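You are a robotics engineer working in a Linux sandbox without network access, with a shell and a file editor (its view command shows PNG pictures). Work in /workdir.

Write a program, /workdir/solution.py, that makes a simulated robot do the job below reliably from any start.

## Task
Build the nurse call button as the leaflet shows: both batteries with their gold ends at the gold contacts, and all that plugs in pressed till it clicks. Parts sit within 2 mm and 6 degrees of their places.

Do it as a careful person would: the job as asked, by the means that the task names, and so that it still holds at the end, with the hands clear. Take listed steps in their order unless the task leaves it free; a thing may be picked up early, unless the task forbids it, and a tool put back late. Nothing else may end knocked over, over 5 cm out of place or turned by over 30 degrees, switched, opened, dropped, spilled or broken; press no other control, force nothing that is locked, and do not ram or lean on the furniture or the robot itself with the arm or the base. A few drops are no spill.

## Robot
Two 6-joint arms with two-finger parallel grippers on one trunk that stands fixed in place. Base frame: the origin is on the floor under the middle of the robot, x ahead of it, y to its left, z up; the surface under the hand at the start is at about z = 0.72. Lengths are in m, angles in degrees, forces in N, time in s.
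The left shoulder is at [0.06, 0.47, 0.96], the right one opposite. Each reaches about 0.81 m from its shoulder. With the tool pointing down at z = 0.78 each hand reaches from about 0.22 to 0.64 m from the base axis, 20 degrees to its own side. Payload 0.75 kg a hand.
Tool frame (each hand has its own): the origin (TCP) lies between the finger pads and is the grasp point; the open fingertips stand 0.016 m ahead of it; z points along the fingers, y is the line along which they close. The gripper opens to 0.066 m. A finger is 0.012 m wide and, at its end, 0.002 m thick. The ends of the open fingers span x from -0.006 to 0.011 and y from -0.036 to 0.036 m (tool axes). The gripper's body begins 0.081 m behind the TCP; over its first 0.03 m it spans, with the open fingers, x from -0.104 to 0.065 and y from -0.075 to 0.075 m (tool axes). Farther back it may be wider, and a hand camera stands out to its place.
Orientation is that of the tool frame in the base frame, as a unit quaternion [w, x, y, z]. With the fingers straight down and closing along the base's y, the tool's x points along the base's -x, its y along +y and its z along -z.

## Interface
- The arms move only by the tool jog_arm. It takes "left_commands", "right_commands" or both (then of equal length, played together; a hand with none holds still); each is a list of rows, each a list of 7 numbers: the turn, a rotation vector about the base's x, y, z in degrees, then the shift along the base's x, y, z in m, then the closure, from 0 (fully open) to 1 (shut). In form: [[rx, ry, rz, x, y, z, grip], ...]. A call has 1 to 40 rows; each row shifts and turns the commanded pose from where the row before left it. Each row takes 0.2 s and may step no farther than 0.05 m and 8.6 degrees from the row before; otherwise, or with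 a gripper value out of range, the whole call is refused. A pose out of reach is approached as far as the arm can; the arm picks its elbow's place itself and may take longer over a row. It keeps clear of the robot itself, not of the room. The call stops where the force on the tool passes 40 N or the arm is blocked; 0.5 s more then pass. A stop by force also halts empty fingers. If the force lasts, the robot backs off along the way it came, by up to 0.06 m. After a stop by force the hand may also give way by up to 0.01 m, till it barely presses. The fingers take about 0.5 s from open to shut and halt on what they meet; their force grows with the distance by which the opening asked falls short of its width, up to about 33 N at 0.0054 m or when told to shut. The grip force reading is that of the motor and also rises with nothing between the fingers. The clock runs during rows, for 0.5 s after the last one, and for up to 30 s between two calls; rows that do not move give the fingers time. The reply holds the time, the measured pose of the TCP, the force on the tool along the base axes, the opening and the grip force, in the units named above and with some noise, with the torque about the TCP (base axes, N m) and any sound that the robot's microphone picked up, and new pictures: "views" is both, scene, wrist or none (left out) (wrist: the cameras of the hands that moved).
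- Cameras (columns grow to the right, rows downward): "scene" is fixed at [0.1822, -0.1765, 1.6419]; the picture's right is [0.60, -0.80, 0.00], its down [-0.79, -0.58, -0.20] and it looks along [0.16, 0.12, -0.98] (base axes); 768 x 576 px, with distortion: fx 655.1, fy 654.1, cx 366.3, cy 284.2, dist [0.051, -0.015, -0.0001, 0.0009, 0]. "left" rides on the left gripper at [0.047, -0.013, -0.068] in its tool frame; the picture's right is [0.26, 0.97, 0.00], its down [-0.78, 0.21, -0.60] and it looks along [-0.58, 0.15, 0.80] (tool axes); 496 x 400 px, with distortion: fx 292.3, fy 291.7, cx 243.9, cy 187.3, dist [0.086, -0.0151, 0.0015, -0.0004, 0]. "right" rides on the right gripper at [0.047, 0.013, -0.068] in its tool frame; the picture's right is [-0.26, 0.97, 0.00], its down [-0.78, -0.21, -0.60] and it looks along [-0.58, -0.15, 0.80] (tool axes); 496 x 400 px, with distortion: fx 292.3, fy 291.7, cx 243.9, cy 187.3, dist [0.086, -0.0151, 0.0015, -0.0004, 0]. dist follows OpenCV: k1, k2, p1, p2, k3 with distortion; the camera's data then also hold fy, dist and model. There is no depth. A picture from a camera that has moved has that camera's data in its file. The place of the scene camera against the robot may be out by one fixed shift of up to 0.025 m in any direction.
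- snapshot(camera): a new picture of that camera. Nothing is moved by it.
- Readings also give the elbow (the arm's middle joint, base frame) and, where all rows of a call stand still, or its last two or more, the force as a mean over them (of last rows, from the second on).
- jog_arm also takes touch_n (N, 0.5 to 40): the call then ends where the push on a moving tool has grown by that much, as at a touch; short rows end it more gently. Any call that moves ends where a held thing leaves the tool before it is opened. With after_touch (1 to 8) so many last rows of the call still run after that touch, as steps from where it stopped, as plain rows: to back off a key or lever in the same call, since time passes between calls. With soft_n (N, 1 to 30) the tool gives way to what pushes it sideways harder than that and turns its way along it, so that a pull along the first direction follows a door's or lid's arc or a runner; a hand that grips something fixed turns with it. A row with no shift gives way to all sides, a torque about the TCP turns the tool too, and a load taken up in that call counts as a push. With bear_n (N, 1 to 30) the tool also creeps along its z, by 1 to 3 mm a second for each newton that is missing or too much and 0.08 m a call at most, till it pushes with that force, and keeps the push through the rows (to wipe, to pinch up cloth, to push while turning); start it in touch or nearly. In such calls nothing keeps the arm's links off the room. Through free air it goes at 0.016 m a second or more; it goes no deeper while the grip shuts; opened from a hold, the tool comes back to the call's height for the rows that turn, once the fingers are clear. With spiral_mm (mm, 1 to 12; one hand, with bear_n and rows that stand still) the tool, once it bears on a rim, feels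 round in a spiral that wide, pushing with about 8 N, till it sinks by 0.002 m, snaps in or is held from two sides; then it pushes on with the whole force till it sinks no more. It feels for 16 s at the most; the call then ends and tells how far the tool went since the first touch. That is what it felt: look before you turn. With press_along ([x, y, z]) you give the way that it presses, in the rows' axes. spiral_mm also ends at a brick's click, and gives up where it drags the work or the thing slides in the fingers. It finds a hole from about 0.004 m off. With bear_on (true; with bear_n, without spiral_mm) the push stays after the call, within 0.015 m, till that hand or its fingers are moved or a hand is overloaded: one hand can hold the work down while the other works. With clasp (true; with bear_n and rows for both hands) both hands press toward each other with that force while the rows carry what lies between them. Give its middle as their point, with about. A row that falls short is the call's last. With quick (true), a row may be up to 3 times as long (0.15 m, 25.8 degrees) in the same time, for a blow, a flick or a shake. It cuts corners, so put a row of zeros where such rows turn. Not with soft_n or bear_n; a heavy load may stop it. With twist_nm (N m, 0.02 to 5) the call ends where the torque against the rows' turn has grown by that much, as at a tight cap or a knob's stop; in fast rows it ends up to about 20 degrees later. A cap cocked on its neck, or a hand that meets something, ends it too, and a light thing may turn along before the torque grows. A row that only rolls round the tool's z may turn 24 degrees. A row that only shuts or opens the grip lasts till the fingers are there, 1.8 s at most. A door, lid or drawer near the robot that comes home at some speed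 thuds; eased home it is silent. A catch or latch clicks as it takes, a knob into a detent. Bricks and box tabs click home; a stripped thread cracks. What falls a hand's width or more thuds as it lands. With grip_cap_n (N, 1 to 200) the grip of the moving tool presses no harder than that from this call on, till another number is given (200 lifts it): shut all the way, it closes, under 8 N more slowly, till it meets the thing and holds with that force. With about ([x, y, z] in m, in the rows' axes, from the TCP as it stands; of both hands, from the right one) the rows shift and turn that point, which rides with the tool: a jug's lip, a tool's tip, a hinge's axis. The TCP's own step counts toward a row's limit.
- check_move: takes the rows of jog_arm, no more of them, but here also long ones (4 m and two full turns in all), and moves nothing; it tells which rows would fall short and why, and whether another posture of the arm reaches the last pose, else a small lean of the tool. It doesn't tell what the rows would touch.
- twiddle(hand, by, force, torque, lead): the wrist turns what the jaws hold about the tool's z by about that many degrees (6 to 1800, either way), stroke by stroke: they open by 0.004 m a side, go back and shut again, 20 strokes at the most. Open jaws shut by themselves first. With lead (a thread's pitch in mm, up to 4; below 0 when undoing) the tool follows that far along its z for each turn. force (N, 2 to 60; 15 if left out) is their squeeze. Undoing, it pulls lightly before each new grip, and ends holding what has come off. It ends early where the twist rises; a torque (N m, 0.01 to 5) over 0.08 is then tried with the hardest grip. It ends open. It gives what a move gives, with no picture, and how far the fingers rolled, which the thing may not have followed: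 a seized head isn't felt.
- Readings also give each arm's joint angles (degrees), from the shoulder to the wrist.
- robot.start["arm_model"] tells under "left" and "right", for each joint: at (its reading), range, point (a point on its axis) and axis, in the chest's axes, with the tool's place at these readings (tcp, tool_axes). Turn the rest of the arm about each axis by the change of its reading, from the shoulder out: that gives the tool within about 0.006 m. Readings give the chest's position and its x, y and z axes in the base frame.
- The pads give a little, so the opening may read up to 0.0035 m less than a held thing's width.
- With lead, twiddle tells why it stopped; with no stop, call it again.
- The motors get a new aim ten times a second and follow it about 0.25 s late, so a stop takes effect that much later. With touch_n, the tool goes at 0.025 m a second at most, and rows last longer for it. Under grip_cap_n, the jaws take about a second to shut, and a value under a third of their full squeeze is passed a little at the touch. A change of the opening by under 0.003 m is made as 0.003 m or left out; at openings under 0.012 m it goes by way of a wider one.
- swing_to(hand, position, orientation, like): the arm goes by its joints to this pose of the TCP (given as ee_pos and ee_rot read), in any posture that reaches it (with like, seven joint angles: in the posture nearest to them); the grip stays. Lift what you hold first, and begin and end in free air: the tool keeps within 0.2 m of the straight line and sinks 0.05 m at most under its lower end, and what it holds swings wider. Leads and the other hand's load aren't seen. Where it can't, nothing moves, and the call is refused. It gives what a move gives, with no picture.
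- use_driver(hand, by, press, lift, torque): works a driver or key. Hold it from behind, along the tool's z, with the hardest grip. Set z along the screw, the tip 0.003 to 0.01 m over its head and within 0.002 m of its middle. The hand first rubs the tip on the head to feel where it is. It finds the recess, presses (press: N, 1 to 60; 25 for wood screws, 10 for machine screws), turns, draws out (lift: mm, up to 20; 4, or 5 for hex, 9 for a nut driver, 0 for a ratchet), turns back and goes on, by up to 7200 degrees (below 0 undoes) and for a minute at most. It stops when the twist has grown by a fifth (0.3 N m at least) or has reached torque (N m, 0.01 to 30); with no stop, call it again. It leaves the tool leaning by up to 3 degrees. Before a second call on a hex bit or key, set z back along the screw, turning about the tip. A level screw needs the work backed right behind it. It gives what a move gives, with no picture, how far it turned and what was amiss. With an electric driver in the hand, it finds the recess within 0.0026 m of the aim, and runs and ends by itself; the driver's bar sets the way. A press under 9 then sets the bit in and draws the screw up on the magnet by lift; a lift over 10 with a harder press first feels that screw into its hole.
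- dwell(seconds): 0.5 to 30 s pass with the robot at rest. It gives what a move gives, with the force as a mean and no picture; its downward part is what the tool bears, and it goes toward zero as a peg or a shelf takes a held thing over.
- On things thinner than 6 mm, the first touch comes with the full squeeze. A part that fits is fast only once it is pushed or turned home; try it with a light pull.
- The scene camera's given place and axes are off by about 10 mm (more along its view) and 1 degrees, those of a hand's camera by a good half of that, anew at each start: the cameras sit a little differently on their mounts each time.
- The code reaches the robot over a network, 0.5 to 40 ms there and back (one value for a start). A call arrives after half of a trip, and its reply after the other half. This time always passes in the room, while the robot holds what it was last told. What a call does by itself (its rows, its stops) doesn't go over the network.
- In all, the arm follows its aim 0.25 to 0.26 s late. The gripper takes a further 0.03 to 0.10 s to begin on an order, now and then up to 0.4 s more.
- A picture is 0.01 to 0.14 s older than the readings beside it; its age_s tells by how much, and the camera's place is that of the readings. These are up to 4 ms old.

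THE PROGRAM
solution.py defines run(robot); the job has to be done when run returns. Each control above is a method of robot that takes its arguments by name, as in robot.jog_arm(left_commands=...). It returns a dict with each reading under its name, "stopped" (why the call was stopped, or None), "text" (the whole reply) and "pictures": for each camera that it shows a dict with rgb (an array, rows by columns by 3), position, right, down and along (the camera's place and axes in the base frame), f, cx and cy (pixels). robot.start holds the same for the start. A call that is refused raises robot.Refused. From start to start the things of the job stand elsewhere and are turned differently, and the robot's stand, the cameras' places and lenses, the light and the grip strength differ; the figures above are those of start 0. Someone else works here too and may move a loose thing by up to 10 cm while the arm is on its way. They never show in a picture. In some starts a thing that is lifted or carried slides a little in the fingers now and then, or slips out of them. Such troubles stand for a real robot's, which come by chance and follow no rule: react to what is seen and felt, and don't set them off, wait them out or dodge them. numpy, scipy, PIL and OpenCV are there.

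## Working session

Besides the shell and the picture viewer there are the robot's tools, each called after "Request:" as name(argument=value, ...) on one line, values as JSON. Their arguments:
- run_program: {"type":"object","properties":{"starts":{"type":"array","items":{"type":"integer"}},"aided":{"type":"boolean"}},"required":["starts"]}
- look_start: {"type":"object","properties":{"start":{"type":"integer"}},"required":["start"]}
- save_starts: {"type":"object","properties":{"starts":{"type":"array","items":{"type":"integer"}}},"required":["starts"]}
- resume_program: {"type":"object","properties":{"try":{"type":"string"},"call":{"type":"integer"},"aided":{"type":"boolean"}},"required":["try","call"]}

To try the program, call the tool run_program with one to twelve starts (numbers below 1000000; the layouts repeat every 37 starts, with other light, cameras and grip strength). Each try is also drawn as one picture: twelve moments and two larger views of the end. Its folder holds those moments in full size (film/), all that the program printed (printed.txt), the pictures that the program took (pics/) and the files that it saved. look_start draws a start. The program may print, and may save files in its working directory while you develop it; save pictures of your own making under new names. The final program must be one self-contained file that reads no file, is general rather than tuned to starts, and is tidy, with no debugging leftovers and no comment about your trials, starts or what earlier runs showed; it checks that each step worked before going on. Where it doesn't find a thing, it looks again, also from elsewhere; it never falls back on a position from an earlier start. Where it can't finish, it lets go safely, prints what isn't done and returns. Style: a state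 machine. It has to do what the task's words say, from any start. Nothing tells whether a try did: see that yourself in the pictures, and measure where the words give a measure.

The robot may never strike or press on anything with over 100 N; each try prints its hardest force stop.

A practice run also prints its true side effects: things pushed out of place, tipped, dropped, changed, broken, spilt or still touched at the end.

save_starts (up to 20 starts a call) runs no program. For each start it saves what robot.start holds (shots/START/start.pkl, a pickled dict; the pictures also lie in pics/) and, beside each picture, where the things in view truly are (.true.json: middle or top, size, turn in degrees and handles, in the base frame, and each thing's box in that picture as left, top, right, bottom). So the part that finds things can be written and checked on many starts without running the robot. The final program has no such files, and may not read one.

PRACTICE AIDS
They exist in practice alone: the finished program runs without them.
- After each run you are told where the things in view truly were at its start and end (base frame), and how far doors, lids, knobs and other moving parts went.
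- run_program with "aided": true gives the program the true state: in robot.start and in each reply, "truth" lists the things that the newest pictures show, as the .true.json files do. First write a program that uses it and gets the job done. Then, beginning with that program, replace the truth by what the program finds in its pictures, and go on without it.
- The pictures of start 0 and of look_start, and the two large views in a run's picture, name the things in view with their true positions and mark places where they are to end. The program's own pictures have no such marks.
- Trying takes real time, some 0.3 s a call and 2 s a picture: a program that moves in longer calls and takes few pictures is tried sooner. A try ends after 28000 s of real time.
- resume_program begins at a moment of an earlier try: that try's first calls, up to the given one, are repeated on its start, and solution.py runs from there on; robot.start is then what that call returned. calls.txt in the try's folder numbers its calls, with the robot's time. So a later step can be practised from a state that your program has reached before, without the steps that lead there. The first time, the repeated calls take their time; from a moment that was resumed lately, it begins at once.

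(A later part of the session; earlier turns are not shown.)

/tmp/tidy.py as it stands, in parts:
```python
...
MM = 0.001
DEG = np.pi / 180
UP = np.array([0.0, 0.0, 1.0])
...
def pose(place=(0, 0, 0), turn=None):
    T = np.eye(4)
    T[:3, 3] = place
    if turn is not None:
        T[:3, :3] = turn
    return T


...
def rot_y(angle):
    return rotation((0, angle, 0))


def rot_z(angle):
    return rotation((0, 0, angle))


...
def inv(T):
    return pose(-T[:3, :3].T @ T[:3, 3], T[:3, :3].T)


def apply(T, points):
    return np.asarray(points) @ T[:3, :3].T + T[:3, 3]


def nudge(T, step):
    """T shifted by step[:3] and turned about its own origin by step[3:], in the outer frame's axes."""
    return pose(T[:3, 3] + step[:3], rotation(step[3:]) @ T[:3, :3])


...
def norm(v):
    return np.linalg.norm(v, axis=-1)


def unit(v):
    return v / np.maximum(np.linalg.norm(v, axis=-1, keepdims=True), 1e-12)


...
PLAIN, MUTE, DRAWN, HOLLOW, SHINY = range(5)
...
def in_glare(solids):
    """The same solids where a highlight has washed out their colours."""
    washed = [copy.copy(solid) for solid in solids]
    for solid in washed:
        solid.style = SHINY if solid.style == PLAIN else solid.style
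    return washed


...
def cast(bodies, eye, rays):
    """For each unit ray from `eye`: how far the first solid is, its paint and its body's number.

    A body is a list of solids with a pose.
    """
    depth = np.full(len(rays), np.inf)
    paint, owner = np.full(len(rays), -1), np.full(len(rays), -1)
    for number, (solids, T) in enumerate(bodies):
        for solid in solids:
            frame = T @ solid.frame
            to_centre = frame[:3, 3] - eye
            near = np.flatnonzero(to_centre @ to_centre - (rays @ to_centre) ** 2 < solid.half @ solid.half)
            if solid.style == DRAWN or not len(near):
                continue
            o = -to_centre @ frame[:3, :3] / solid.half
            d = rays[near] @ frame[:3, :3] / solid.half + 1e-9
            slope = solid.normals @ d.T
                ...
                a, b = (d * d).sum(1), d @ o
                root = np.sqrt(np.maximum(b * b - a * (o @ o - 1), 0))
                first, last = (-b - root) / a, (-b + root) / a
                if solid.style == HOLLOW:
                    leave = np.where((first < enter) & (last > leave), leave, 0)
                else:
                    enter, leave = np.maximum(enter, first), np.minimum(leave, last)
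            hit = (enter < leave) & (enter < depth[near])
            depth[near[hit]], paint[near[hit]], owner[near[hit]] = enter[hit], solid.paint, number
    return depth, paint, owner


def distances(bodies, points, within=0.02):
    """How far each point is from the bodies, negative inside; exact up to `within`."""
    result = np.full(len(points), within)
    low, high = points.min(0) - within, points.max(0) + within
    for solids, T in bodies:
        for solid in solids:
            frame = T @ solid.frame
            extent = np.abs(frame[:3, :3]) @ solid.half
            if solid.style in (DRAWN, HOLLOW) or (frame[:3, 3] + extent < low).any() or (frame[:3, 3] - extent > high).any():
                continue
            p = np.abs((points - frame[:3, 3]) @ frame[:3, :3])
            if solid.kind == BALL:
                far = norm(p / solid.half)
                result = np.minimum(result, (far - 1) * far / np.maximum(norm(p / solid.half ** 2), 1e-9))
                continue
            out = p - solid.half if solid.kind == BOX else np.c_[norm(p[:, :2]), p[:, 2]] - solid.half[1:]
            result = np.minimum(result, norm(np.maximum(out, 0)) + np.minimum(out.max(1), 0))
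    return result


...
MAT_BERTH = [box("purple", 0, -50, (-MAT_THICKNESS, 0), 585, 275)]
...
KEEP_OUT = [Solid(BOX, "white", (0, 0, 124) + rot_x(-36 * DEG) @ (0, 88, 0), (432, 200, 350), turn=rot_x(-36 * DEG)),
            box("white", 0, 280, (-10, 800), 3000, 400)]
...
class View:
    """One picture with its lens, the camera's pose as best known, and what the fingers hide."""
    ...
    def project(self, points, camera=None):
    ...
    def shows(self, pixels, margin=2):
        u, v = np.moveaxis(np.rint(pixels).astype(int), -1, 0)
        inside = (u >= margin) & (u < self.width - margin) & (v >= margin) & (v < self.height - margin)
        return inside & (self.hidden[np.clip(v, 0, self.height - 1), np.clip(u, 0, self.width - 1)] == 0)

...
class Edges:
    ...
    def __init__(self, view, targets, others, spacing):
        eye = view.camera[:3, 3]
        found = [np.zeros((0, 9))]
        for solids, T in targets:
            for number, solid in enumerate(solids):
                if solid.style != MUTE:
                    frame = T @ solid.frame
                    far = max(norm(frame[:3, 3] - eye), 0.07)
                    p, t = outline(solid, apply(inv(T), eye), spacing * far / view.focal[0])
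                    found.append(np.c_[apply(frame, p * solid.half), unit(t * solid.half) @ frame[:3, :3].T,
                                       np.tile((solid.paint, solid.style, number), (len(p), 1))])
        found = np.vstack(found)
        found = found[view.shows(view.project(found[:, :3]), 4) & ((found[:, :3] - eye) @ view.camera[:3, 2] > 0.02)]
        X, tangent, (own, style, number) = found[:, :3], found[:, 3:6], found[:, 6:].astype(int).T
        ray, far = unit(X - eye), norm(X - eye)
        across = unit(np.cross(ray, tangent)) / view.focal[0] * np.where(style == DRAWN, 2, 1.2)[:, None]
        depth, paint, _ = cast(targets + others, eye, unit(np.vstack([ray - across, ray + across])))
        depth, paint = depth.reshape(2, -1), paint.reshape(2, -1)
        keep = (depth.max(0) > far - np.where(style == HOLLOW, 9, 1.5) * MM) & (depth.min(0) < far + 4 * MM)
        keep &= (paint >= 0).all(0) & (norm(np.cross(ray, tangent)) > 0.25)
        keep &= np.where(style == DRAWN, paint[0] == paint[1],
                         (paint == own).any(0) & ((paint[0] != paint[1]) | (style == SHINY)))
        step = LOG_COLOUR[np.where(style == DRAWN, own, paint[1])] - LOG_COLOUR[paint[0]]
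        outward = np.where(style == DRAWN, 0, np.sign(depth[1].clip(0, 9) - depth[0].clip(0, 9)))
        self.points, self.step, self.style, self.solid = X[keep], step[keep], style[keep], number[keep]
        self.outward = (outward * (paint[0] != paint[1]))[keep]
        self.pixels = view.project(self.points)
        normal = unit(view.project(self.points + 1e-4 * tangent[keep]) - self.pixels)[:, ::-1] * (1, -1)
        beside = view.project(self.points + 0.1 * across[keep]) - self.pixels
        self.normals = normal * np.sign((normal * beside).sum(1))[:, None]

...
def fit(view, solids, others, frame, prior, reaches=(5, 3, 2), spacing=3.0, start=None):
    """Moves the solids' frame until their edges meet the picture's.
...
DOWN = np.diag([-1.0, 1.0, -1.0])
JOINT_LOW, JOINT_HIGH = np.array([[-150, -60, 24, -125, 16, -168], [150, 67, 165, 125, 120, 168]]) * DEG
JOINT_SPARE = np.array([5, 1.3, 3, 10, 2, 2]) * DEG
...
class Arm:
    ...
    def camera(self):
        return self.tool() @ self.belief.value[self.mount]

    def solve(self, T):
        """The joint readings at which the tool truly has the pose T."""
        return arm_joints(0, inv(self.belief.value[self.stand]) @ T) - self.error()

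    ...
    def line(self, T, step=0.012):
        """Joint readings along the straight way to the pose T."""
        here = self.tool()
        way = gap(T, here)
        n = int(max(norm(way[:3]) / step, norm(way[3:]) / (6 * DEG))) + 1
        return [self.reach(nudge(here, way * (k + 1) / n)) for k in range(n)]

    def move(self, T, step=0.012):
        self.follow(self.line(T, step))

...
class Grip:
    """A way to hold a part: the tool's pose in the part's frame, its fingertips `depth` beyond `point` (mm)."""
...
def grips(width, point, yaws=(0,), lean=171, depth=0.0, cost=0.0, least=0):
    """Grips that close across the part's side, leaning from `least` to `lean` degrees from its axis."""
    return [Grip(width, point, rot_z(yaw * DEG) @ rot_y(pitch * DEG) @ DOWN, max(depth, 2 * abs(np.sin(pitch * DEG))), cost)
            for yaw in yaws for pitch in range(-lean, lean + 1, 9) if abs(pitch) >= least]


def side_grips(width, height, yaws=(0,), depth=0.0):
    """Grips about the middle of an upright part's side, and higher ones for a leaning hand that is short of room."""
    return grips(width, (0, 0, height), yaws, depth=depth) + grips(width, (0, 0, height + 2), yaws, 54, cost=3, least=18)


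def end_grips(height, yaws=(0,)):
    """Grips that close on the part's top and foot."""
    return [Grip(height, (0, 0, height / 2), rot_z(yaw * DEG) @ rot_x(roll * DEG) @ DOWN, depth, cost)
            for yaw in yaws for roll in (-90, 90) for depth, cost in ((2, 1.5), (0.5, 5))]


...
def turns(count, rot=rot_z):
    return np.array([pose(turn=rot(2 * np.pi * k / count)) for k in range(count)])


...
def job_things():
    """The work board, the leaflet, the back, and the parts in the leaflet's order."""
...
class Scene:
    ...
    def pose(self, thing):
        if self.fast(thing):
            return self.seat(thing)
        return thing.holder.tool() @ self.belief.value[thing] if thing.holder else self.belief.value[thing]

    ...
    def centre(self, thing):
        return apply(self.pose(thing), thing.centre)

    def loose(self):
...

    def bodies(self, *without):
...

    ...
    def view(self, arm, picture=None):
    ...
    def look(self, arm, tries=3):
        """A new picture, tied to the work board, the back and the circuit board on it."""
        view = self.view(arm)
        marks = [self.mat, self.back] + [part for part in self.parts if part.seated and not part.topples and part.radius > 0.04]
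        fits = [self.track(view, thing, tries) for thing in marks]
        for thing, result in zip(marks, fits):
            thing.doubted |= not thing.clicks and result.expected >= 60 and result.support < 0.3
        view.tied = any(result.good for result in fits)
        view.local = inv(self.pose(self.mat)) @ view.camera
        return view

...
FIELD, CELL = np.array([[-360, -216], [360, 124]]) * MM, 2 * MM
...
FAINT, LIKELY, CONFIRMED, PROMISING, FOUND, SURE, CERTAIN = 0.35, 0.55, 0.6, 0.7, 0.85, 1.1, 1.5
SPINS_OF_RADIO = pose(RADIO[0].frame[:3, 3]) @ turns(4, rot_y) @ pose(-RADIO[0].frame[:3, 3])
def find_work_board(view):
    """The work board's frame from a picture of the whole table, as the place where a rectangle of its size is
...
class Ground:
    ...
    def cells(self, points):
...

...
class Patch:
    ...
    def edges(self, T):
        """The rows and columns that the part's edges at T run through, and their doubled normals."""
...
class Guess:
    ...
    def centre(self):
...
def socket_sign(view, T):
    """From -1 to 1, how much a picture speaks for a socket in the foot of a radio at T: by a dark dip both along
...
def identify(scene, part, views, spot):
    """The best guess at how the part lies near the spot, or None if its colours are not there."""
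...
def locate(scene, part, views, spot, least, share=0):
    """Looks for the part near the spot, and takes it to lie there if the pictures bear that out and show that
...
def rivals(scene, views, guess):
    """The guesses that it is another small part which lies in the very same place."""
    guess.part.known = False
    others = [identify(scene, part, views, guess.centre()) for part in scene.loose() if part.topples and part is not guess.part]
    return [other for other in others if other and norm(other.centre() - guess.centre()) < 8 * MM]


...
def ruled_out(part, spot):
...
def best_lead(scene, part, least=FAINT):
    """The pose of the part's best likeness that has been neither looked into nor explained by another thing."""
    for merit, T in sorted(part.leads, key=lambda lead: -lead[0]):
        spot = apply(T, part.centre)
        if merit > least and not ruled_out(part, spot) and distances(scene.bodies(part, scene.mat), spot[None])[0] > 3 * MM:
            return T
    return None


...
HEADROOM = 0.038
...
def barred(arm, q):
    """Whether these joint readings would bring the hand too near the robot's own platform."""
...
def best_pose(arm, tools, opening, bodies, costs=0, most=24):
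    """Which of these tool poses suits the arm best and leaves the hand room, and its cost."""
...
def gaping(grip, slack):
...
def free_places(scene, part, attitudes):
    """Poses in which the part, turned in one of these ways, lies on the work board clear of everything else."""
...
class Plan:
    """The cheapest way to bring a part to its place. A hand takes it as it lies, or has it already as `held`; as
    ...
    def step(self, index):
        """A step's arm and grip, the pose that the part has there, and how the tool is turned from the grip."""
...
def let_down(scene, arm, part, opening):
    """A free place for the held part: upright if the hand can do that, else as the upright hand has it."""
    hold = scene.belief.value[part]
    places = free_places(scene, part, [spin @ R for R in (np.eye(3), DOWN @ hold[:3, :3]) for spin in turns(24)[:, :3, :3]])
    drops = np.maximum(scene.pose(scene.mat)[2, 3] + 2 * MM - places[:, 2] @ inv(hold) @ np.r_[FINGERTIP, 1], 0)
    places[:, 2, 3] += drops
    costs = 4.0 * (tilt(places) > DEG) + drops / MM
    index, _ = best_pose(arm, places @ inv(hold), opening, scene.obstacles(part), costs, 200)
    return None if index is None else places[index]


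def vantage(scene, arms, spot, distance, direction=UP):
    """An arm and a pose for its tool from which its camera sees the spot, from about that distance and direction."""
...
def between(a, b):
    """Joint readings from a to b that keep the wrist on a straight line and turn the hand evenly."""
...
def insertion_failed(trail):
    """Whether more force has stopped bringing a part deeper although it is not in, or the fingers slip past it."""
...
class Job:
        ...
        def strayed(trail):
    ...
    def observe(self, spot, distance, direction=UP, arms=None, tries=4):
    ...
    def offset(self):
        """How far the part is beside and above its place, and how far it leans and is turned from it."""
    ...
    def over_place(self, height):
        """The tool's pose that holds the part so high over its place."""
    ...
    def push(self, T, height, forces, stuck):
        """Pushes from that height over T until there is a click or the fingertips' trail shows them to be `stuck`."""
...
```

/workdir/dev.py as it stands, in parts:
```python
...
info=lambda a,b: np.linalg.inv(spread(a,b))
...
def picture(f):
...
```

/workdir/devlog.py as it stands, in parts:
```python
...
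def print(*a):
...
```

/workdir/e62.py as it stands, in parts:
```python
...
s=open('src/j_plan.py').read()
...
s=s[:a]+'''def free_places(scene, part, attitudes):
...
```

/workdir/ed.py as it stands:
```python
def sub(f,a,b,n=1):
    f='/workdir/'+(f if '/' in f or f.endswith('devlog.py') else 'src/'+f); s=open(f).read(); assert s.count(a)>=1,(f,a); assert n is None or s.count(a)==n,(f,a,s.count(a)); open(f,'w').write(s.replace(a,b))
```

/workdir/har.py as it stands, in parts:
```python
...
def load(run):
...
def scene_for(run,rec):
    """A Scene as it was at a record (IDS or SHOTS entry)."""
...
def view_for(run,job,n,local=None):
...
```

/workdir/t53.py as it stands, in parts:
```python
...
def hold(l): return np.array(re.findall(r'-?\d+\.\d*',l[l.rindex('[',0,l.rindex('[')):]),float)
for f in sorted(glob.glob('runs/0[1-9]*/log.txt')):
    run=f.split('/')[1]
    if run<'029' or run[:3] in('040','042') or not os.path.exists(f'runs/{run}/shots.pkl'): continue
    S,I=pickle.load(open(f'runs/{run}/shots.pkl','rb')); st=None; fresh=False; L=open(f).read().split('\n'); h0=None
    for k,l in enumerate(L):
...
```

```bash
cd /workdir && grep -n 'cast(' src/*.py har.py dev.py | cut -c1-150; awk 'length>120 {print FILENAME":"FNR": "$0}' src/*.py
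```

```text
src/b_shapes.py:114:def cast(bodies, eye, rays):
src/d_view.py:45:        clear = cast(bodies, self.camera[:3, 3], unit(ways))[0] > norm(ways) - 3 * MM
src/d_view.py:52:        depth, paint, _ = cast(bodies, self.camera[:3, 3], rays)
src/d_view.py:109:        depth, paint, _ = cast(targets + others, eye, unit(np.vstack([ray - across, ray + across])))
src/g_parts.py:32:    top = 1 - cast([(part.solids, pose())], np.array([x, part.straddle / 2, 1]), -UP[None])[0][0]
src/i_find.py:56:        depth = cast(scene.bodies(scene.leaflet, *without)[:-1], eye, unit(ways))[0]
src/i_find.py:101:        depth, behind, _ = cast(self.others, self.eye, self.rays)
src/i_find.py:141:        paint = cast([(self.part.solids, T)], self.eye, self.rays)[1]
src/i_find.py:154:        covered = (cast([(self.part.solids, T)], self.eye, self.rays)[1] >= 0).reshape(self.layers.shape[:2])
src/i_find.py:169:    seen = cast([(solids, T)], eye, unit(points - eye))[0] > norm(points - eye) - 2 * MM
src/j_plan.py:248:        return 6 * (cast(bodies, eye, unit(spot - eye)[None])[0][0] < norm(spot - eye) - 0.025)
src/b_shapes.py:155:             if solid.style in (DRAWN, HOLLOW) or (frame[:3, 3] + extent < low).any() or (frame[:3, 3] - extent > high).any():
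src/d_view.py:53:         return pixels, (self.camera[:3, 3] + rays * np.minimum(depth, 9)[:, None]).reshape(*shape, 3), paint.reshape(shape)
src/d_view.py:75:                 shift = cv2.blur((small[..., 1:] - usual) * weight[..., None], window) / (cv2.blur(weight, window) + 0.005)[..., None]
src/d_view.py:161:         self.agreement = (np.clip((strengths - 0.08) / 0.15, 0, 1) * (2.5 * np.exp(-(misses / 1.2) ** 2) - 1) - 0.5).sum()
src/g_parts.py:15:     return [Grip(width, point, rot_z(yaw * DEG) @ rot_y(pitch * DEG) @ DOWN, max(depth, 2 * abs(np.sin(pitch * DEG))), cost)
src/g_parts.py:21:     return grips(width, (0, 0, height), yaws, depth=depth) + grips(width, (0, 0, height + 2), yaws, 54, cost=3, least=18)
src/g_parts.py:90:     board = Thing("circuit board", BOARD, back, (-29, 0, 10), turns(1), board_grips, (6, 3), clicks=False, topples=False, rolls=(4,))
src/g_parts.py:94:     battery_grips += [grip for x in (-12, 0, 12) for grip in grips(14, (x, 0, 2), (0, 180), 54, cost=3 + abs(x) / 6, least=27)]
src/g_parts.py:105:         *[Thing("battery", BATTERY, back, (53, y, 16), turns(36, rot_x), battery_grips, (11.5, 4.5), topples=False, straddle=4.5)
src/g_parts.py:108:         Thing("lens", LENS, cover, (-64.3, 0, COVER_TOP - 5), turns(24), side_grips(18, 10, depth=0.5) + end_grips(17), (5, 3.3)),
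src/g_parts.py:109:         Thing("key", KEY, cover, (-12, 0, COVER_TOP - 5), turns(24), side_grips(36, 11, depth=0.5) + end_grips(17), (5, 3.3))]
src/h_scene.py:39:         return self.bodies(self.leaflet, *without) + [(KEEP_OUT, self.pose(self.leaflet)), (MAT_BERTH, self.pose(self.mat))]
src/h_scene.py:95:         marks = [self.mat, self.back] + [part for part in self.parts if part.seated and not part.topples and part.radius > 0.04]
src/i_find.py:25:         score = 2 * cv2.boxFilter(flat, -1, tuple(inner), normalize=False) - cv2.boxFilter(flat, -1, tuple(inner + 16), normalize=False)
src/i_find.py:111:         self.layers = np.c_[self.gain[part.paints].T, edges.reshape(-1, 2)].astype(np.float32).reshape(*edges.shape[:2], -1)
src/i_find.py:176:     return np.linalg.solve(across.sum(0) + weight * np.outer(UP, UP), np.einsum("nij,nj->i", across, eyes) + weight * height * UP)
src/i_find.py:220:         signs = [[socket_sign(patch.view, T @ spin) for patch, T in zip(self.patches, self.poses)] for spin in SPINS_OF_RADIO]
src/i_find.py:221:         self.pose = self.pose @ SPINS_OF_RADIO[np.argmax(np.sum(signs, 1) + 0.2 * (self.pose @ SPINS_OF_RADIO)[:, 2, 2])]
src/i_find.py:233:     dips = [min(line[:4].max(), line[-4:].max()) - line[3:-3].min() for line in (level[8:-8].mean(0), level[:, 6:-6].mean(1))]
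src/i_find.py:263:     if not guess or guess.merit < least or views[0].shows(views[0].project(apply(guess.pose, part.points))).mean() < share:
src/i_find.py:277:     others = [identify(scene, part, views, guess.centre()) for part in scene.loose() if part.topples and part is not guess.part]
src/i_find.py:286:     score = cv2.GaussianBlur(flat * ((grid - view.camera[:3, 3]) @ view.camera[:3, 2] > 0), (0, 0), part.radius / CELL / 2)
src/i_find.py:302:         if merit > least and not ruled_out(part, spot) and distances(scene.bodies(part, scene.mat), spot[None])[0] > 3 * MM:
src/i_find.py:324:             if locate(scene, part, [view], spot, CERTAIN if part.known else SURE if ruled_out(part, spot) else FOUND, 0.8):
src/j_plan.py:112:     return np.array([T for T in places if room[ground.cells(apply(T, part.points[::5]))].min() > 4 * MM]).reshape(-1, 4, 4)
src/j_plan.py:153:         index, self.cost[hold, place] = best_pose(arm, tools.reshape(-1, 4, 4), gaping(grip, self.slack), self.bodies, fees.ravel(), 12)
src/j_plan.py:174:         tips = [rot(sign * angle * DEG) for angle in (4, 8) for sign in (-1, 1) for rot in (rot_x, rot_y)] * (len(rolls) * part.topples > 0)
src/j_plan.py:221:     places = free_places(scene, part, [spin @ R for R in (np.eye(3), DOWN @ hold[:3, :3]) for spin in turns(24)[:, :3, :3]])
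src/j_plan.py:246:         if barred(arm, arm.solve(tool)) or points[:, 2].min() < floor + HEADROOM or distances(bodies, points).min() < 0.016:
src/j_plan.py:265:     path[:, 4] = np.clip(path[:, 4] + (path - straight)[:, 1:3].sum(1), JOINT_LOW[4] - JOINT_SPARE[4], JOINT_HIGH[4] + JOINT_SPARE[4])
src/k_job.py:135:             views += [self.observe(scene.centre(part), distance, UP + side * unit(axis * (1, 1, 0))) for side in (-0.85, 0.85)]
src/k_job.py:213:             self.arm.move(nudge(scene.pose(part), np.r_[0, 0, 0, -UP * self.offset()[3]]) @ inv(scene.belief.value[part]))
src/k_job.py:277:             trail = self.push(self.over_place(0), depth, forces, lambda trail: spare and strayed(trail) or insertion_failed(trail))
src/k_job.py:397:         for amount, least, glare in ((0.7, 0.6, False), (0, 0.85, True), (0, 0.4, False), (4, 0.65 if part.holder else 0.5, False)):
```

```bash
cd /workdir && cat > e71.py <<'E'
from ed import sub
B,D,G,H,I,J,K=['src/%s.py'%n for n in 'b_shapes d_view g_parts h_scene i_find j_plan k_job'.split()]
sub(B,'''    """For each unit ray from `eye`: how far the first solid is, its paint and its body's number.

    A body is a list of solids with a pose.
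    """
    depth = np.full(len(rays), np.inf)
    paint, owner = np.full(len(rays), -1), np.full(len(rays), -1)
    for number, (solids, T) in enumerate(bodies):''','''    """For each unit ray from `eye`: how far the first solid is, and its paint. A body is solids with a pose."""
    depth, paint = np.full(len(rays), np.inf), np.full(len(rays), -1)
    for solids, T in bodies:''')
sub(B,'''depth[near[hit]], paint[near[hit]], owner[near[hit]] = enter[hit], solid.paint, number
    return depth, paint, owner''','''depth[near[hit]], paint[near[hit]] = enter[hit], solid.paint
    return depth, paint''')
sub(B,'''            extent = np.abs(frame[:3, :3]) @ solid.half
            if solid.style in (DRAWN, HOLLOW) or (frame[:3, 3] + extent < low).any() or (frame[:3, 3] - extent > high).any():
                continue
            p = np.abs((points - frame[:3, 3]) @ frame[:3, :3])''','''            middle, extent = frame[:3, 3], np.abs(frame[:3, :3]) @ solid.half
            if solid.style in (DRAWN, HOLLOW) or (middle + extent < low).any() or (middle - extent > high).any():
                continue
            p = np.abs((points - middle) @ frame[:3, :3])''')
sub(D,'''        depth, paint, _ = cast(bodies, self.camera[:3, 3], rays)
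        return pixels, (self.camera[:3, 3] + rays * np.minimum(depth, 9)[:, None]).reshape(*shape, 3), paint.reshape(shape)''','''        depth, paint = cast(bodies, self.camera[:3, 3], rays)
        points = self.camera[:3, 3] + rays * np.minimum(depth, 9)[:, None]
        return pixels, points.reshape(*shape, 3), paint.reshape(shape)''')
sub(D,'''                shift = cv2.blur((small[..., 1:] - usual) * weight[..., None], window) / (cv2.blur(weight, window) + 0.005)[..., None]
''','''                shift = cv2.blur((small[..., 1:] - usual) * weight[..., None], window)
                shift /= cv2.blur(weight, window)[..., None] + 0.005
''')
sub(D,'depth, paint, _ = cast(targets','depth, paint = cast(targets')
sub(D,'for number, solid in enumerate(solids):','for solid in solids:')
sub(D,'np.tile((solid.paint, solid.style, number), (len(p), 1))','np.tile((solid.paint, solid.style), (len(p), 1))')
sub(D,'found = [np.zeros((0, 9))]','found = [np.zeros((0, 8))]')
sub(D,'(own, style, number) =','(own, style) =')
sub(D,'self.points, self.step, self.style, self.solid = X[keep], step[keep], style[keep], number[keep]','self.points, self.step, self.style = X[keep], step[keep], style[keep]')
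sub(D,'''        self.agreement = (np.clip((strengths - 0.08) / 0.15, 0, 1) * (2.5 * np.exp(-(misses / 1.2) ** 2) - 1) - 0.5).sum()
''','''        closeness = 2.5 * np.exp(-(misses / 1.2) ** 2) - 1
        self.agreement = (np.clip((strengths - 0.08) / 0.15, 0, 1) * closeness - 0.5).sum()
''')
sub(G,'''    return [Grip(width, point, rot_z(yaw * DEG) @ rot_y(pitch * DEG) @ DOWN, max(depth, 2 * abs(np.sin(pitch * DEG))), cost)
            for yaw in yaws for pitch in range(-lean, lean + 1, 9) if abs(pitch) >= least]''','''    pitches = [pitch * DEG for pitch in range(-lean, lean + 1, 9) if abs(pitch) >= least]
    return [Grip(width, point, rot_z(yaw * DEG) @ rot_y(pitch) @ DOWN, max(depth, 2 * abs(np.sin(pitch))), cost)
            for yaw in yaws for pitch in pitches]''')
sub(G,'''    return grips(width, (0, 0, height), yaws, depth=depth) + grips(width, (0, 0, height + 2), yaws, 54, cost=3, least=18)''','''    higher = grips(width, (0, 0, height + 2), yaws, 54, cost=3, least=18)
    return grips(width, (0, 0, height), yaws, depth=depth) + higher''')
sub(G,'''board_grips, (6, 3), clicks=False, topples=False, rolls=(4,))''','''board_grips, (6, 3),
                  clicks=False, topples=False, rolls=(4,))''')
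sub(G,'''    battery_grips += [grip for x in (-12, 0, 12) for grip in grips(14, (x, 0, 2), (0, 180), 54, cost=3 + abs(x) / 6, least=27)]
''','''    for x in (-12, 0, 12):
        battery_grips += grips(14, (x, 0, 2), (0, 180), 54, cost=3 + abs(x) / 6, least=27)
''')
sub(G,'''battery_grips, (11.5, 4.5), topples=False, straddle=4.5)
          for y in (12.5, -12.5)],''','''battery_grips, (11.5, 4.5),
                topples=False, straddle=4.5) for y in (12.5, -12.5)],''')
sub(G,'''turns(24), side_grips(18, 10, depth=0.5) + end_grips(17), (5, 3.3)),''','''turns(24),
              side_grips(18, 10, depth=0.5) + end_grips(17), (5, 3.3)),''')
sub(G,'''turns(24), side_grips(36, 11, depth=0.5) + end_grips(17), (5, 3.3))]''','''turns(24),
              side_grips(36, 11, depth=0.5) + end_grips(17), (5, 3.3))]''')
sub(H,'''        return self.bodies(self.leaflet, *without) + [(KEEP_OUT, self.pose(self.leaflet)), (MAT_BERTH, self.pose(self.mat))]''','''        margins = [(KEEP_OUT, self.pose(self.leaflet)), (MAT_BERTH, self.pose(self.mat))]
        return self.bodies(self.leaflet, *without) + margins''')
sub(H,'''        marks = [self.mat, self.back] + [part for part in self.parts if part.seated and not part.topples and part.radius > 0.04]''','''        marks = [self.mat, self.back] + [part for part in self.parts if part.seated and part.radius > 0.04]''')
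sub(H,'''tied to the work board, the back and the circuit board on it.''','''tied to the work board, the back and the large parts on it.''')
sub(I,'''        score = 2 * cv2.boxFilter(flat, -1, tuple(inner), normalize=False) - cv2.boxFilter(flat, -1, tuple(inner + 16), normalize=False)
        score -= np.median(flat) * (2 * inner.prod() - (inner + 16).prod())''','''        within, around = [cv2.boxFilter(flat, -1, tuple(size), normalize=False) for size in (inner, inner + 16)]
        score = 2 * within - around - np.median(flat) * (2 * inner.prod() - (inner + 16).prod())''')
sub(I,'depth, behind, _ = cast(','depth, behind = cast(')
sub(I,'''        self.layers = np.c_[self.gain[part.paints].T, edges.reshape(-1, 2)].astype(np.float32).reshape(*edges.shape[:2], -1)''','''        layers = np.c_[self.gain[part.paints].T, edges.reshape(-1, 2)]
        self.layers = layers.astype(np.float32).reshape(*edges.shape[:2], -1)''')
sub(I,'''    return np.linalg.solve(across.sum(0) + weight * np.outer(UP, UP), np.einsum("nij,nj->i", across, eyes) + weight * height * UP)''','''    pull = np.einsum("nij,nj->i", across, eyes) + weight * height * UP
    return np.linalg.solve(across.sum(0) + weight * np.outer(UP, UP), pull)''')
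sub(I,'''        signs = [[socket_sign(patch.view, T @ spin) for patch, T in zip(self.patches, self.poses)] for spin in SPINS_OF_RADIO]
        self.pose = self.pose @ SPINS_OF_RADIO[np.argmax(np.sum(signs, 1) + 0.2 * (self.pose @ SPINS_OF_RADIO)[:, 2, 2])]''','''        signs = [sum(socket_sign(patch.view, T @ spin) for patch, T in zip(self.patches, self.poses))
                 for spin in SPINS_OF_RADIO]
        options = self.pose @ SPINS_OF_RADIO
        self.pose = options[np.argmax(signs + 0.2 * options[:, 2, 2])]''')
sub(I,'''    dips = [min(line[:4].max(), line[-4:].max()) - line[3:-3].min() for line in (level[8:-8].mean(0), level[:, 6:-6].mean(1))]''','''    lines = level[8:-8].mean(0), level[:, 6:-6].mean(1)
    dips = [min(line[:4].max(), line[-4:].max()) - line[3:-3].min() for line in lines]''')
sub(I,'''    if not guess or guess.merit < least or views[0].shows(views[0].project(apply(guess.pose, part.points))).mean() < share:
        if guess and guess.merit > FAINT:''','''    if not guess:
        return False
    if guess.merit < least or views[0].shows(views[0].project(apply(guess.pose, part.points))).mean() < share:
        if guess.merit > FAINT:''')
sub(I,'''    guess.part.known = False
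    others = [identify(scene, part, views, guess.centre()) for part in scene.loose() if part.topples and part is not guess.part]
    return [other for other in others if other and norm(other.centre() - guess.centre()) < 8 * MM]''','''    guess.part.known, spot = False, guess.centre()
    others = [identify(scene, part, views, spot) for part in scene.loose() if part.topples and part is not guess.part]
    return [other for other in others if other and norm(other.centre() - spot) < 8 * MM]''')
sub(I,'''    score = cv2.GaussianBlur(flat * ((grid - view.camera[:3, 3]) @ view.camera[:3, 2] > 0), (0, 0), part.radius / CELL / 2)''','''    ahead = (grid - view.camera[:3, 3]) @ view.camera[:3, 2] > 0
    score = cv2.GaussianBlur(flat * ahead, (0, 0), part.radius / CELL / 2)''')
sub(I,'''    for merit, T in sorted(part.leads, key=lambda lead: -lead[0]):
        spot = apply(T, part.centre)
        if merit > least and not ruled_out(part, spot) and distances(scene.bodies(part, scene.mat), spot[None])[0] > 3 * MM:''','''    others = scene.bodies(part, scene.mat)
    for merit, T in sorted(part.leads, key=lambda lead: -lead[0]):
        spot = apply(T, part.centre)
        if merit > least and not ruled_out(part, spot) and distances(others, spot[None])[0] > 3 * MM:''')
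sub(I,'''            if locate(scene, part, [view], spot, CERTAIN if part.known else SURE if ruled_out(part, spot) else FOUND, 0.8):''','''            least = CERTAIN if part.known else SURE if ruled_out(part, spot) else FOUND
            if locate(scene, part, [view], spot, least, 0.8):''')
sub(J,'''    return np.array([T for T in places if room[ground.cells(apply(T, part.points[::5]))].min() > 4 * MM]).reshape(-1, 4, 4)''','''    places = [T for T in places if room[ground.cells(apply(T, part.points[::5]))].min() > 4 * MM]
    return np.array(places).reshape(-1, 4, 4)''')
sub(J,'''        index, self.cost[hold, place] = best_pose(arm, tools.reshape(-1, 4, 4), gaping(grip, self.slack), self.bodies, fees.ravel(), 12)''','''        opening = gaping(grip, self.slack)
        index, self.cost[hold, place] = best_pose(arm, tools.reshape(-1, 4, 4), opening, self.bodies, fees.ravel(), 12)''')
sub(J,'''        tips = [rot(sign * angle * DEG) for angle in (4, 8) for sign in (-1, 1) for rot in (rot_x, rot_y)] * (len(rolls) * part.topples > 0)''','''        angles = (-4, 4, -8, 8) if rolls and part.topples else ()
        tips = [rot(angle * DEG) for angle in angles for rot in (rot_x, rot_y)]''')
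sub(J,'''    hold = scene.belief.value[part]
    places = free_places(scene, part, [spin @ R for R in (np.eye(3), DOWN @ hold[:3, :3]) for spin in turns(24)[:, :3, :3]])''','''    hold, spins = scene.belief.value[part], turns(24)[:, :3, :3]
    places = free_places(scene, part, [spin @ R for R in (np.eye(3), DOWN @ hold[:3, :3]) for spin in spins])''')
sub(J,'''        if barred(arm, arm.solve(tool)) or points[:, 2].min() < floor + HEADROOM or distances(bodies, points).min() < 0.016:''','''        low = points[:, 2].min() < floor + HEADROOM
        if low or barred(arm, arm.solve(tool)) or distances(bodies, points).min() < 0.016:''')
sub(J,'''    path[:, 4] = np.clip(path[:, 4] + (path - straight)[:, 1:3].sum(1), JOINT_LOW[4] - JOINT_SPARE[4], JOINT_HIGH[4] + JOINT_SPARE[4])''','''    pitch = path[:, 4] + (path - straight)[:, 1:3].sum(1)
    path[:, 4] = np.clip(pitch, JOINT_LOW[4] - JOINT_SPARE[4], JOINT_HIGH[4] + JOINT_SPARE[4])''')
sub(K,'''            views += [self.observe(scene.centre(part), distance, UP + side * unit(axis * (1, 1, 0))) for side in (-0.85, 0.85)]''','''            aside = 0.85 * unit(axis * (1, 1, 0))
            views += [self.observe(scene.centre(part), distance, way) for way in (UP - aside, UP + aside)]''')
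sub(K,'''        try:
            self.arm.move(nudge(scene.pose(part), np.r_[0, 0, 0, -UP * self.offset()[3]]) @ inv(scene.belief.value[part]))''','''        straight = nudge(scene.pose(part), np.r_[0, 0, 0, -UP * self.offset()[3]])
        try:
            self.arm.move(straight @ inv(scene.belief.value[part]))''')
sub(K,'''            trail = self.push(self.over_place(0), depth, forces, lambda trail: spare and strayed(trail) or insertion_failed(trail))''','''            trail = self.push(self.over_place(0), depth, forces,
                              lambda trail: spare and strayed(trail) or insertion_failed(trail))''')
sub(K,'''        for amount, least, glare in ((0.7, 0.6, False), (0, 0.85, True), (0, 0.4, False), (4, 0.65 if part.holder else 0.5, False)):''','''        wide = (4, 0.65 if part.holder else 0.5, False)
        for amount, least, glare in ((0.7, 0.6, False), (0, 0.85, True), (0, 0.4, False), wide):''')
E
python e71.py; cat src/[a-y]_*.py > /tmp/tidy.py; python lint.py /tmp/tidy.py; export OMP_NUM_THREADS=1 OPENBLAS_NUM_THREADS=1
cat > t57.py <<'E'
from har import *
print([(t.name,round(t.radius,3),t.topples) for t in job_things()])
for run,k in (('043_start64',97),('043_start64',178),('043_start57',154),('041_start29',121),('043_start49',178)):
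    S,I=load(run); rec=I[k]; job,sc=scene_for(run,rec); part=sc.things[rec['part']]
    views=[view_for(run,job,n,l) for n,l in rec['views']]
    r=locate(sc,part,views,rec['spot'],CONFIRMED)
    print(run,k,part.name,r,part.known,[(t.name,np.round(norm(sc.centre(t)-rec['spot'])/MM)) for t in sc.loose() if t.known and norm(sc.centre(t)-rec['spot'])<.03])
# glare
run='043_start45'; S,I=load(run); job,sc=scene_for(run,S[50]); v=view_for(run,job,50); p=sc.things[7]
r=fit(v,in_glare(p.solids),sc.bodies(p),sc.pose(p),info(1,1)); print(p.name,r.found,r.expected)
pic=picture('runs/043_start45/pics/000_scene'); print(find_work_board(View(pic))[:3,3])
pl=Plan(sc,p,lambda n: np.zeros(n),2,0); print(pl.cost,len(pl.steps))
print(vantage(sc,job.rig.arms,sc.centre(p),.15)[1][:3,3], len(between(job.rig.arms[0].joints,job.rig.arms[0].joints+.3)))
E
python t57.py
```

```text
unused names ['_', '__init__']
unused attrs []
undefined []
  local unused __init__ {'row'}
120 0
130 0
140 0
[('work board', np.float64(0.32), True), ('leaflet', np.float64(0.266), True), ('back', np.float64(0.09), True), ('circuit board', np.float64(0.053), False), ('buzzer', np.float64(0.01), True), ('lamp', np.float64(0.009), True), ('radio', np.float64(0.013), True), ('switch', np.float64(0.012), True), ('battery', np.float64(0.026), False), ('battery', np.float64(0.026), False), ('cover', np.float64(0.091), False), ('lens', np.float64(0.01), True), ('key', np.float64(0.019), True)]
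043_start64 97 lamp True True [('lamp', np.float64(1.0))]
043_start64 178 lamp False False [('radio', np.float64(1.0))]
043_start57 154 lamp False False [('radio', np.float64(2.0))]
041_start29 121 radio True True [('radio', np.float64(1.0))]
043_start49 178 lamp True True [('lamp', np.float64(1.0))]
switch 49 49
[ 0.56 -0.15  0.73]
6.027807277188671 2
[0.5  0.15 0.8 ] 13
```

```bash
cd /workdir && cat src/[a-y]_*.py > solution.py && python -m py_compile solution.py && cp -r src src_v22 && cp solution.py tidy_v22.py && wc solution.py
```

```text
  2288  14952 117468 solution.py
```

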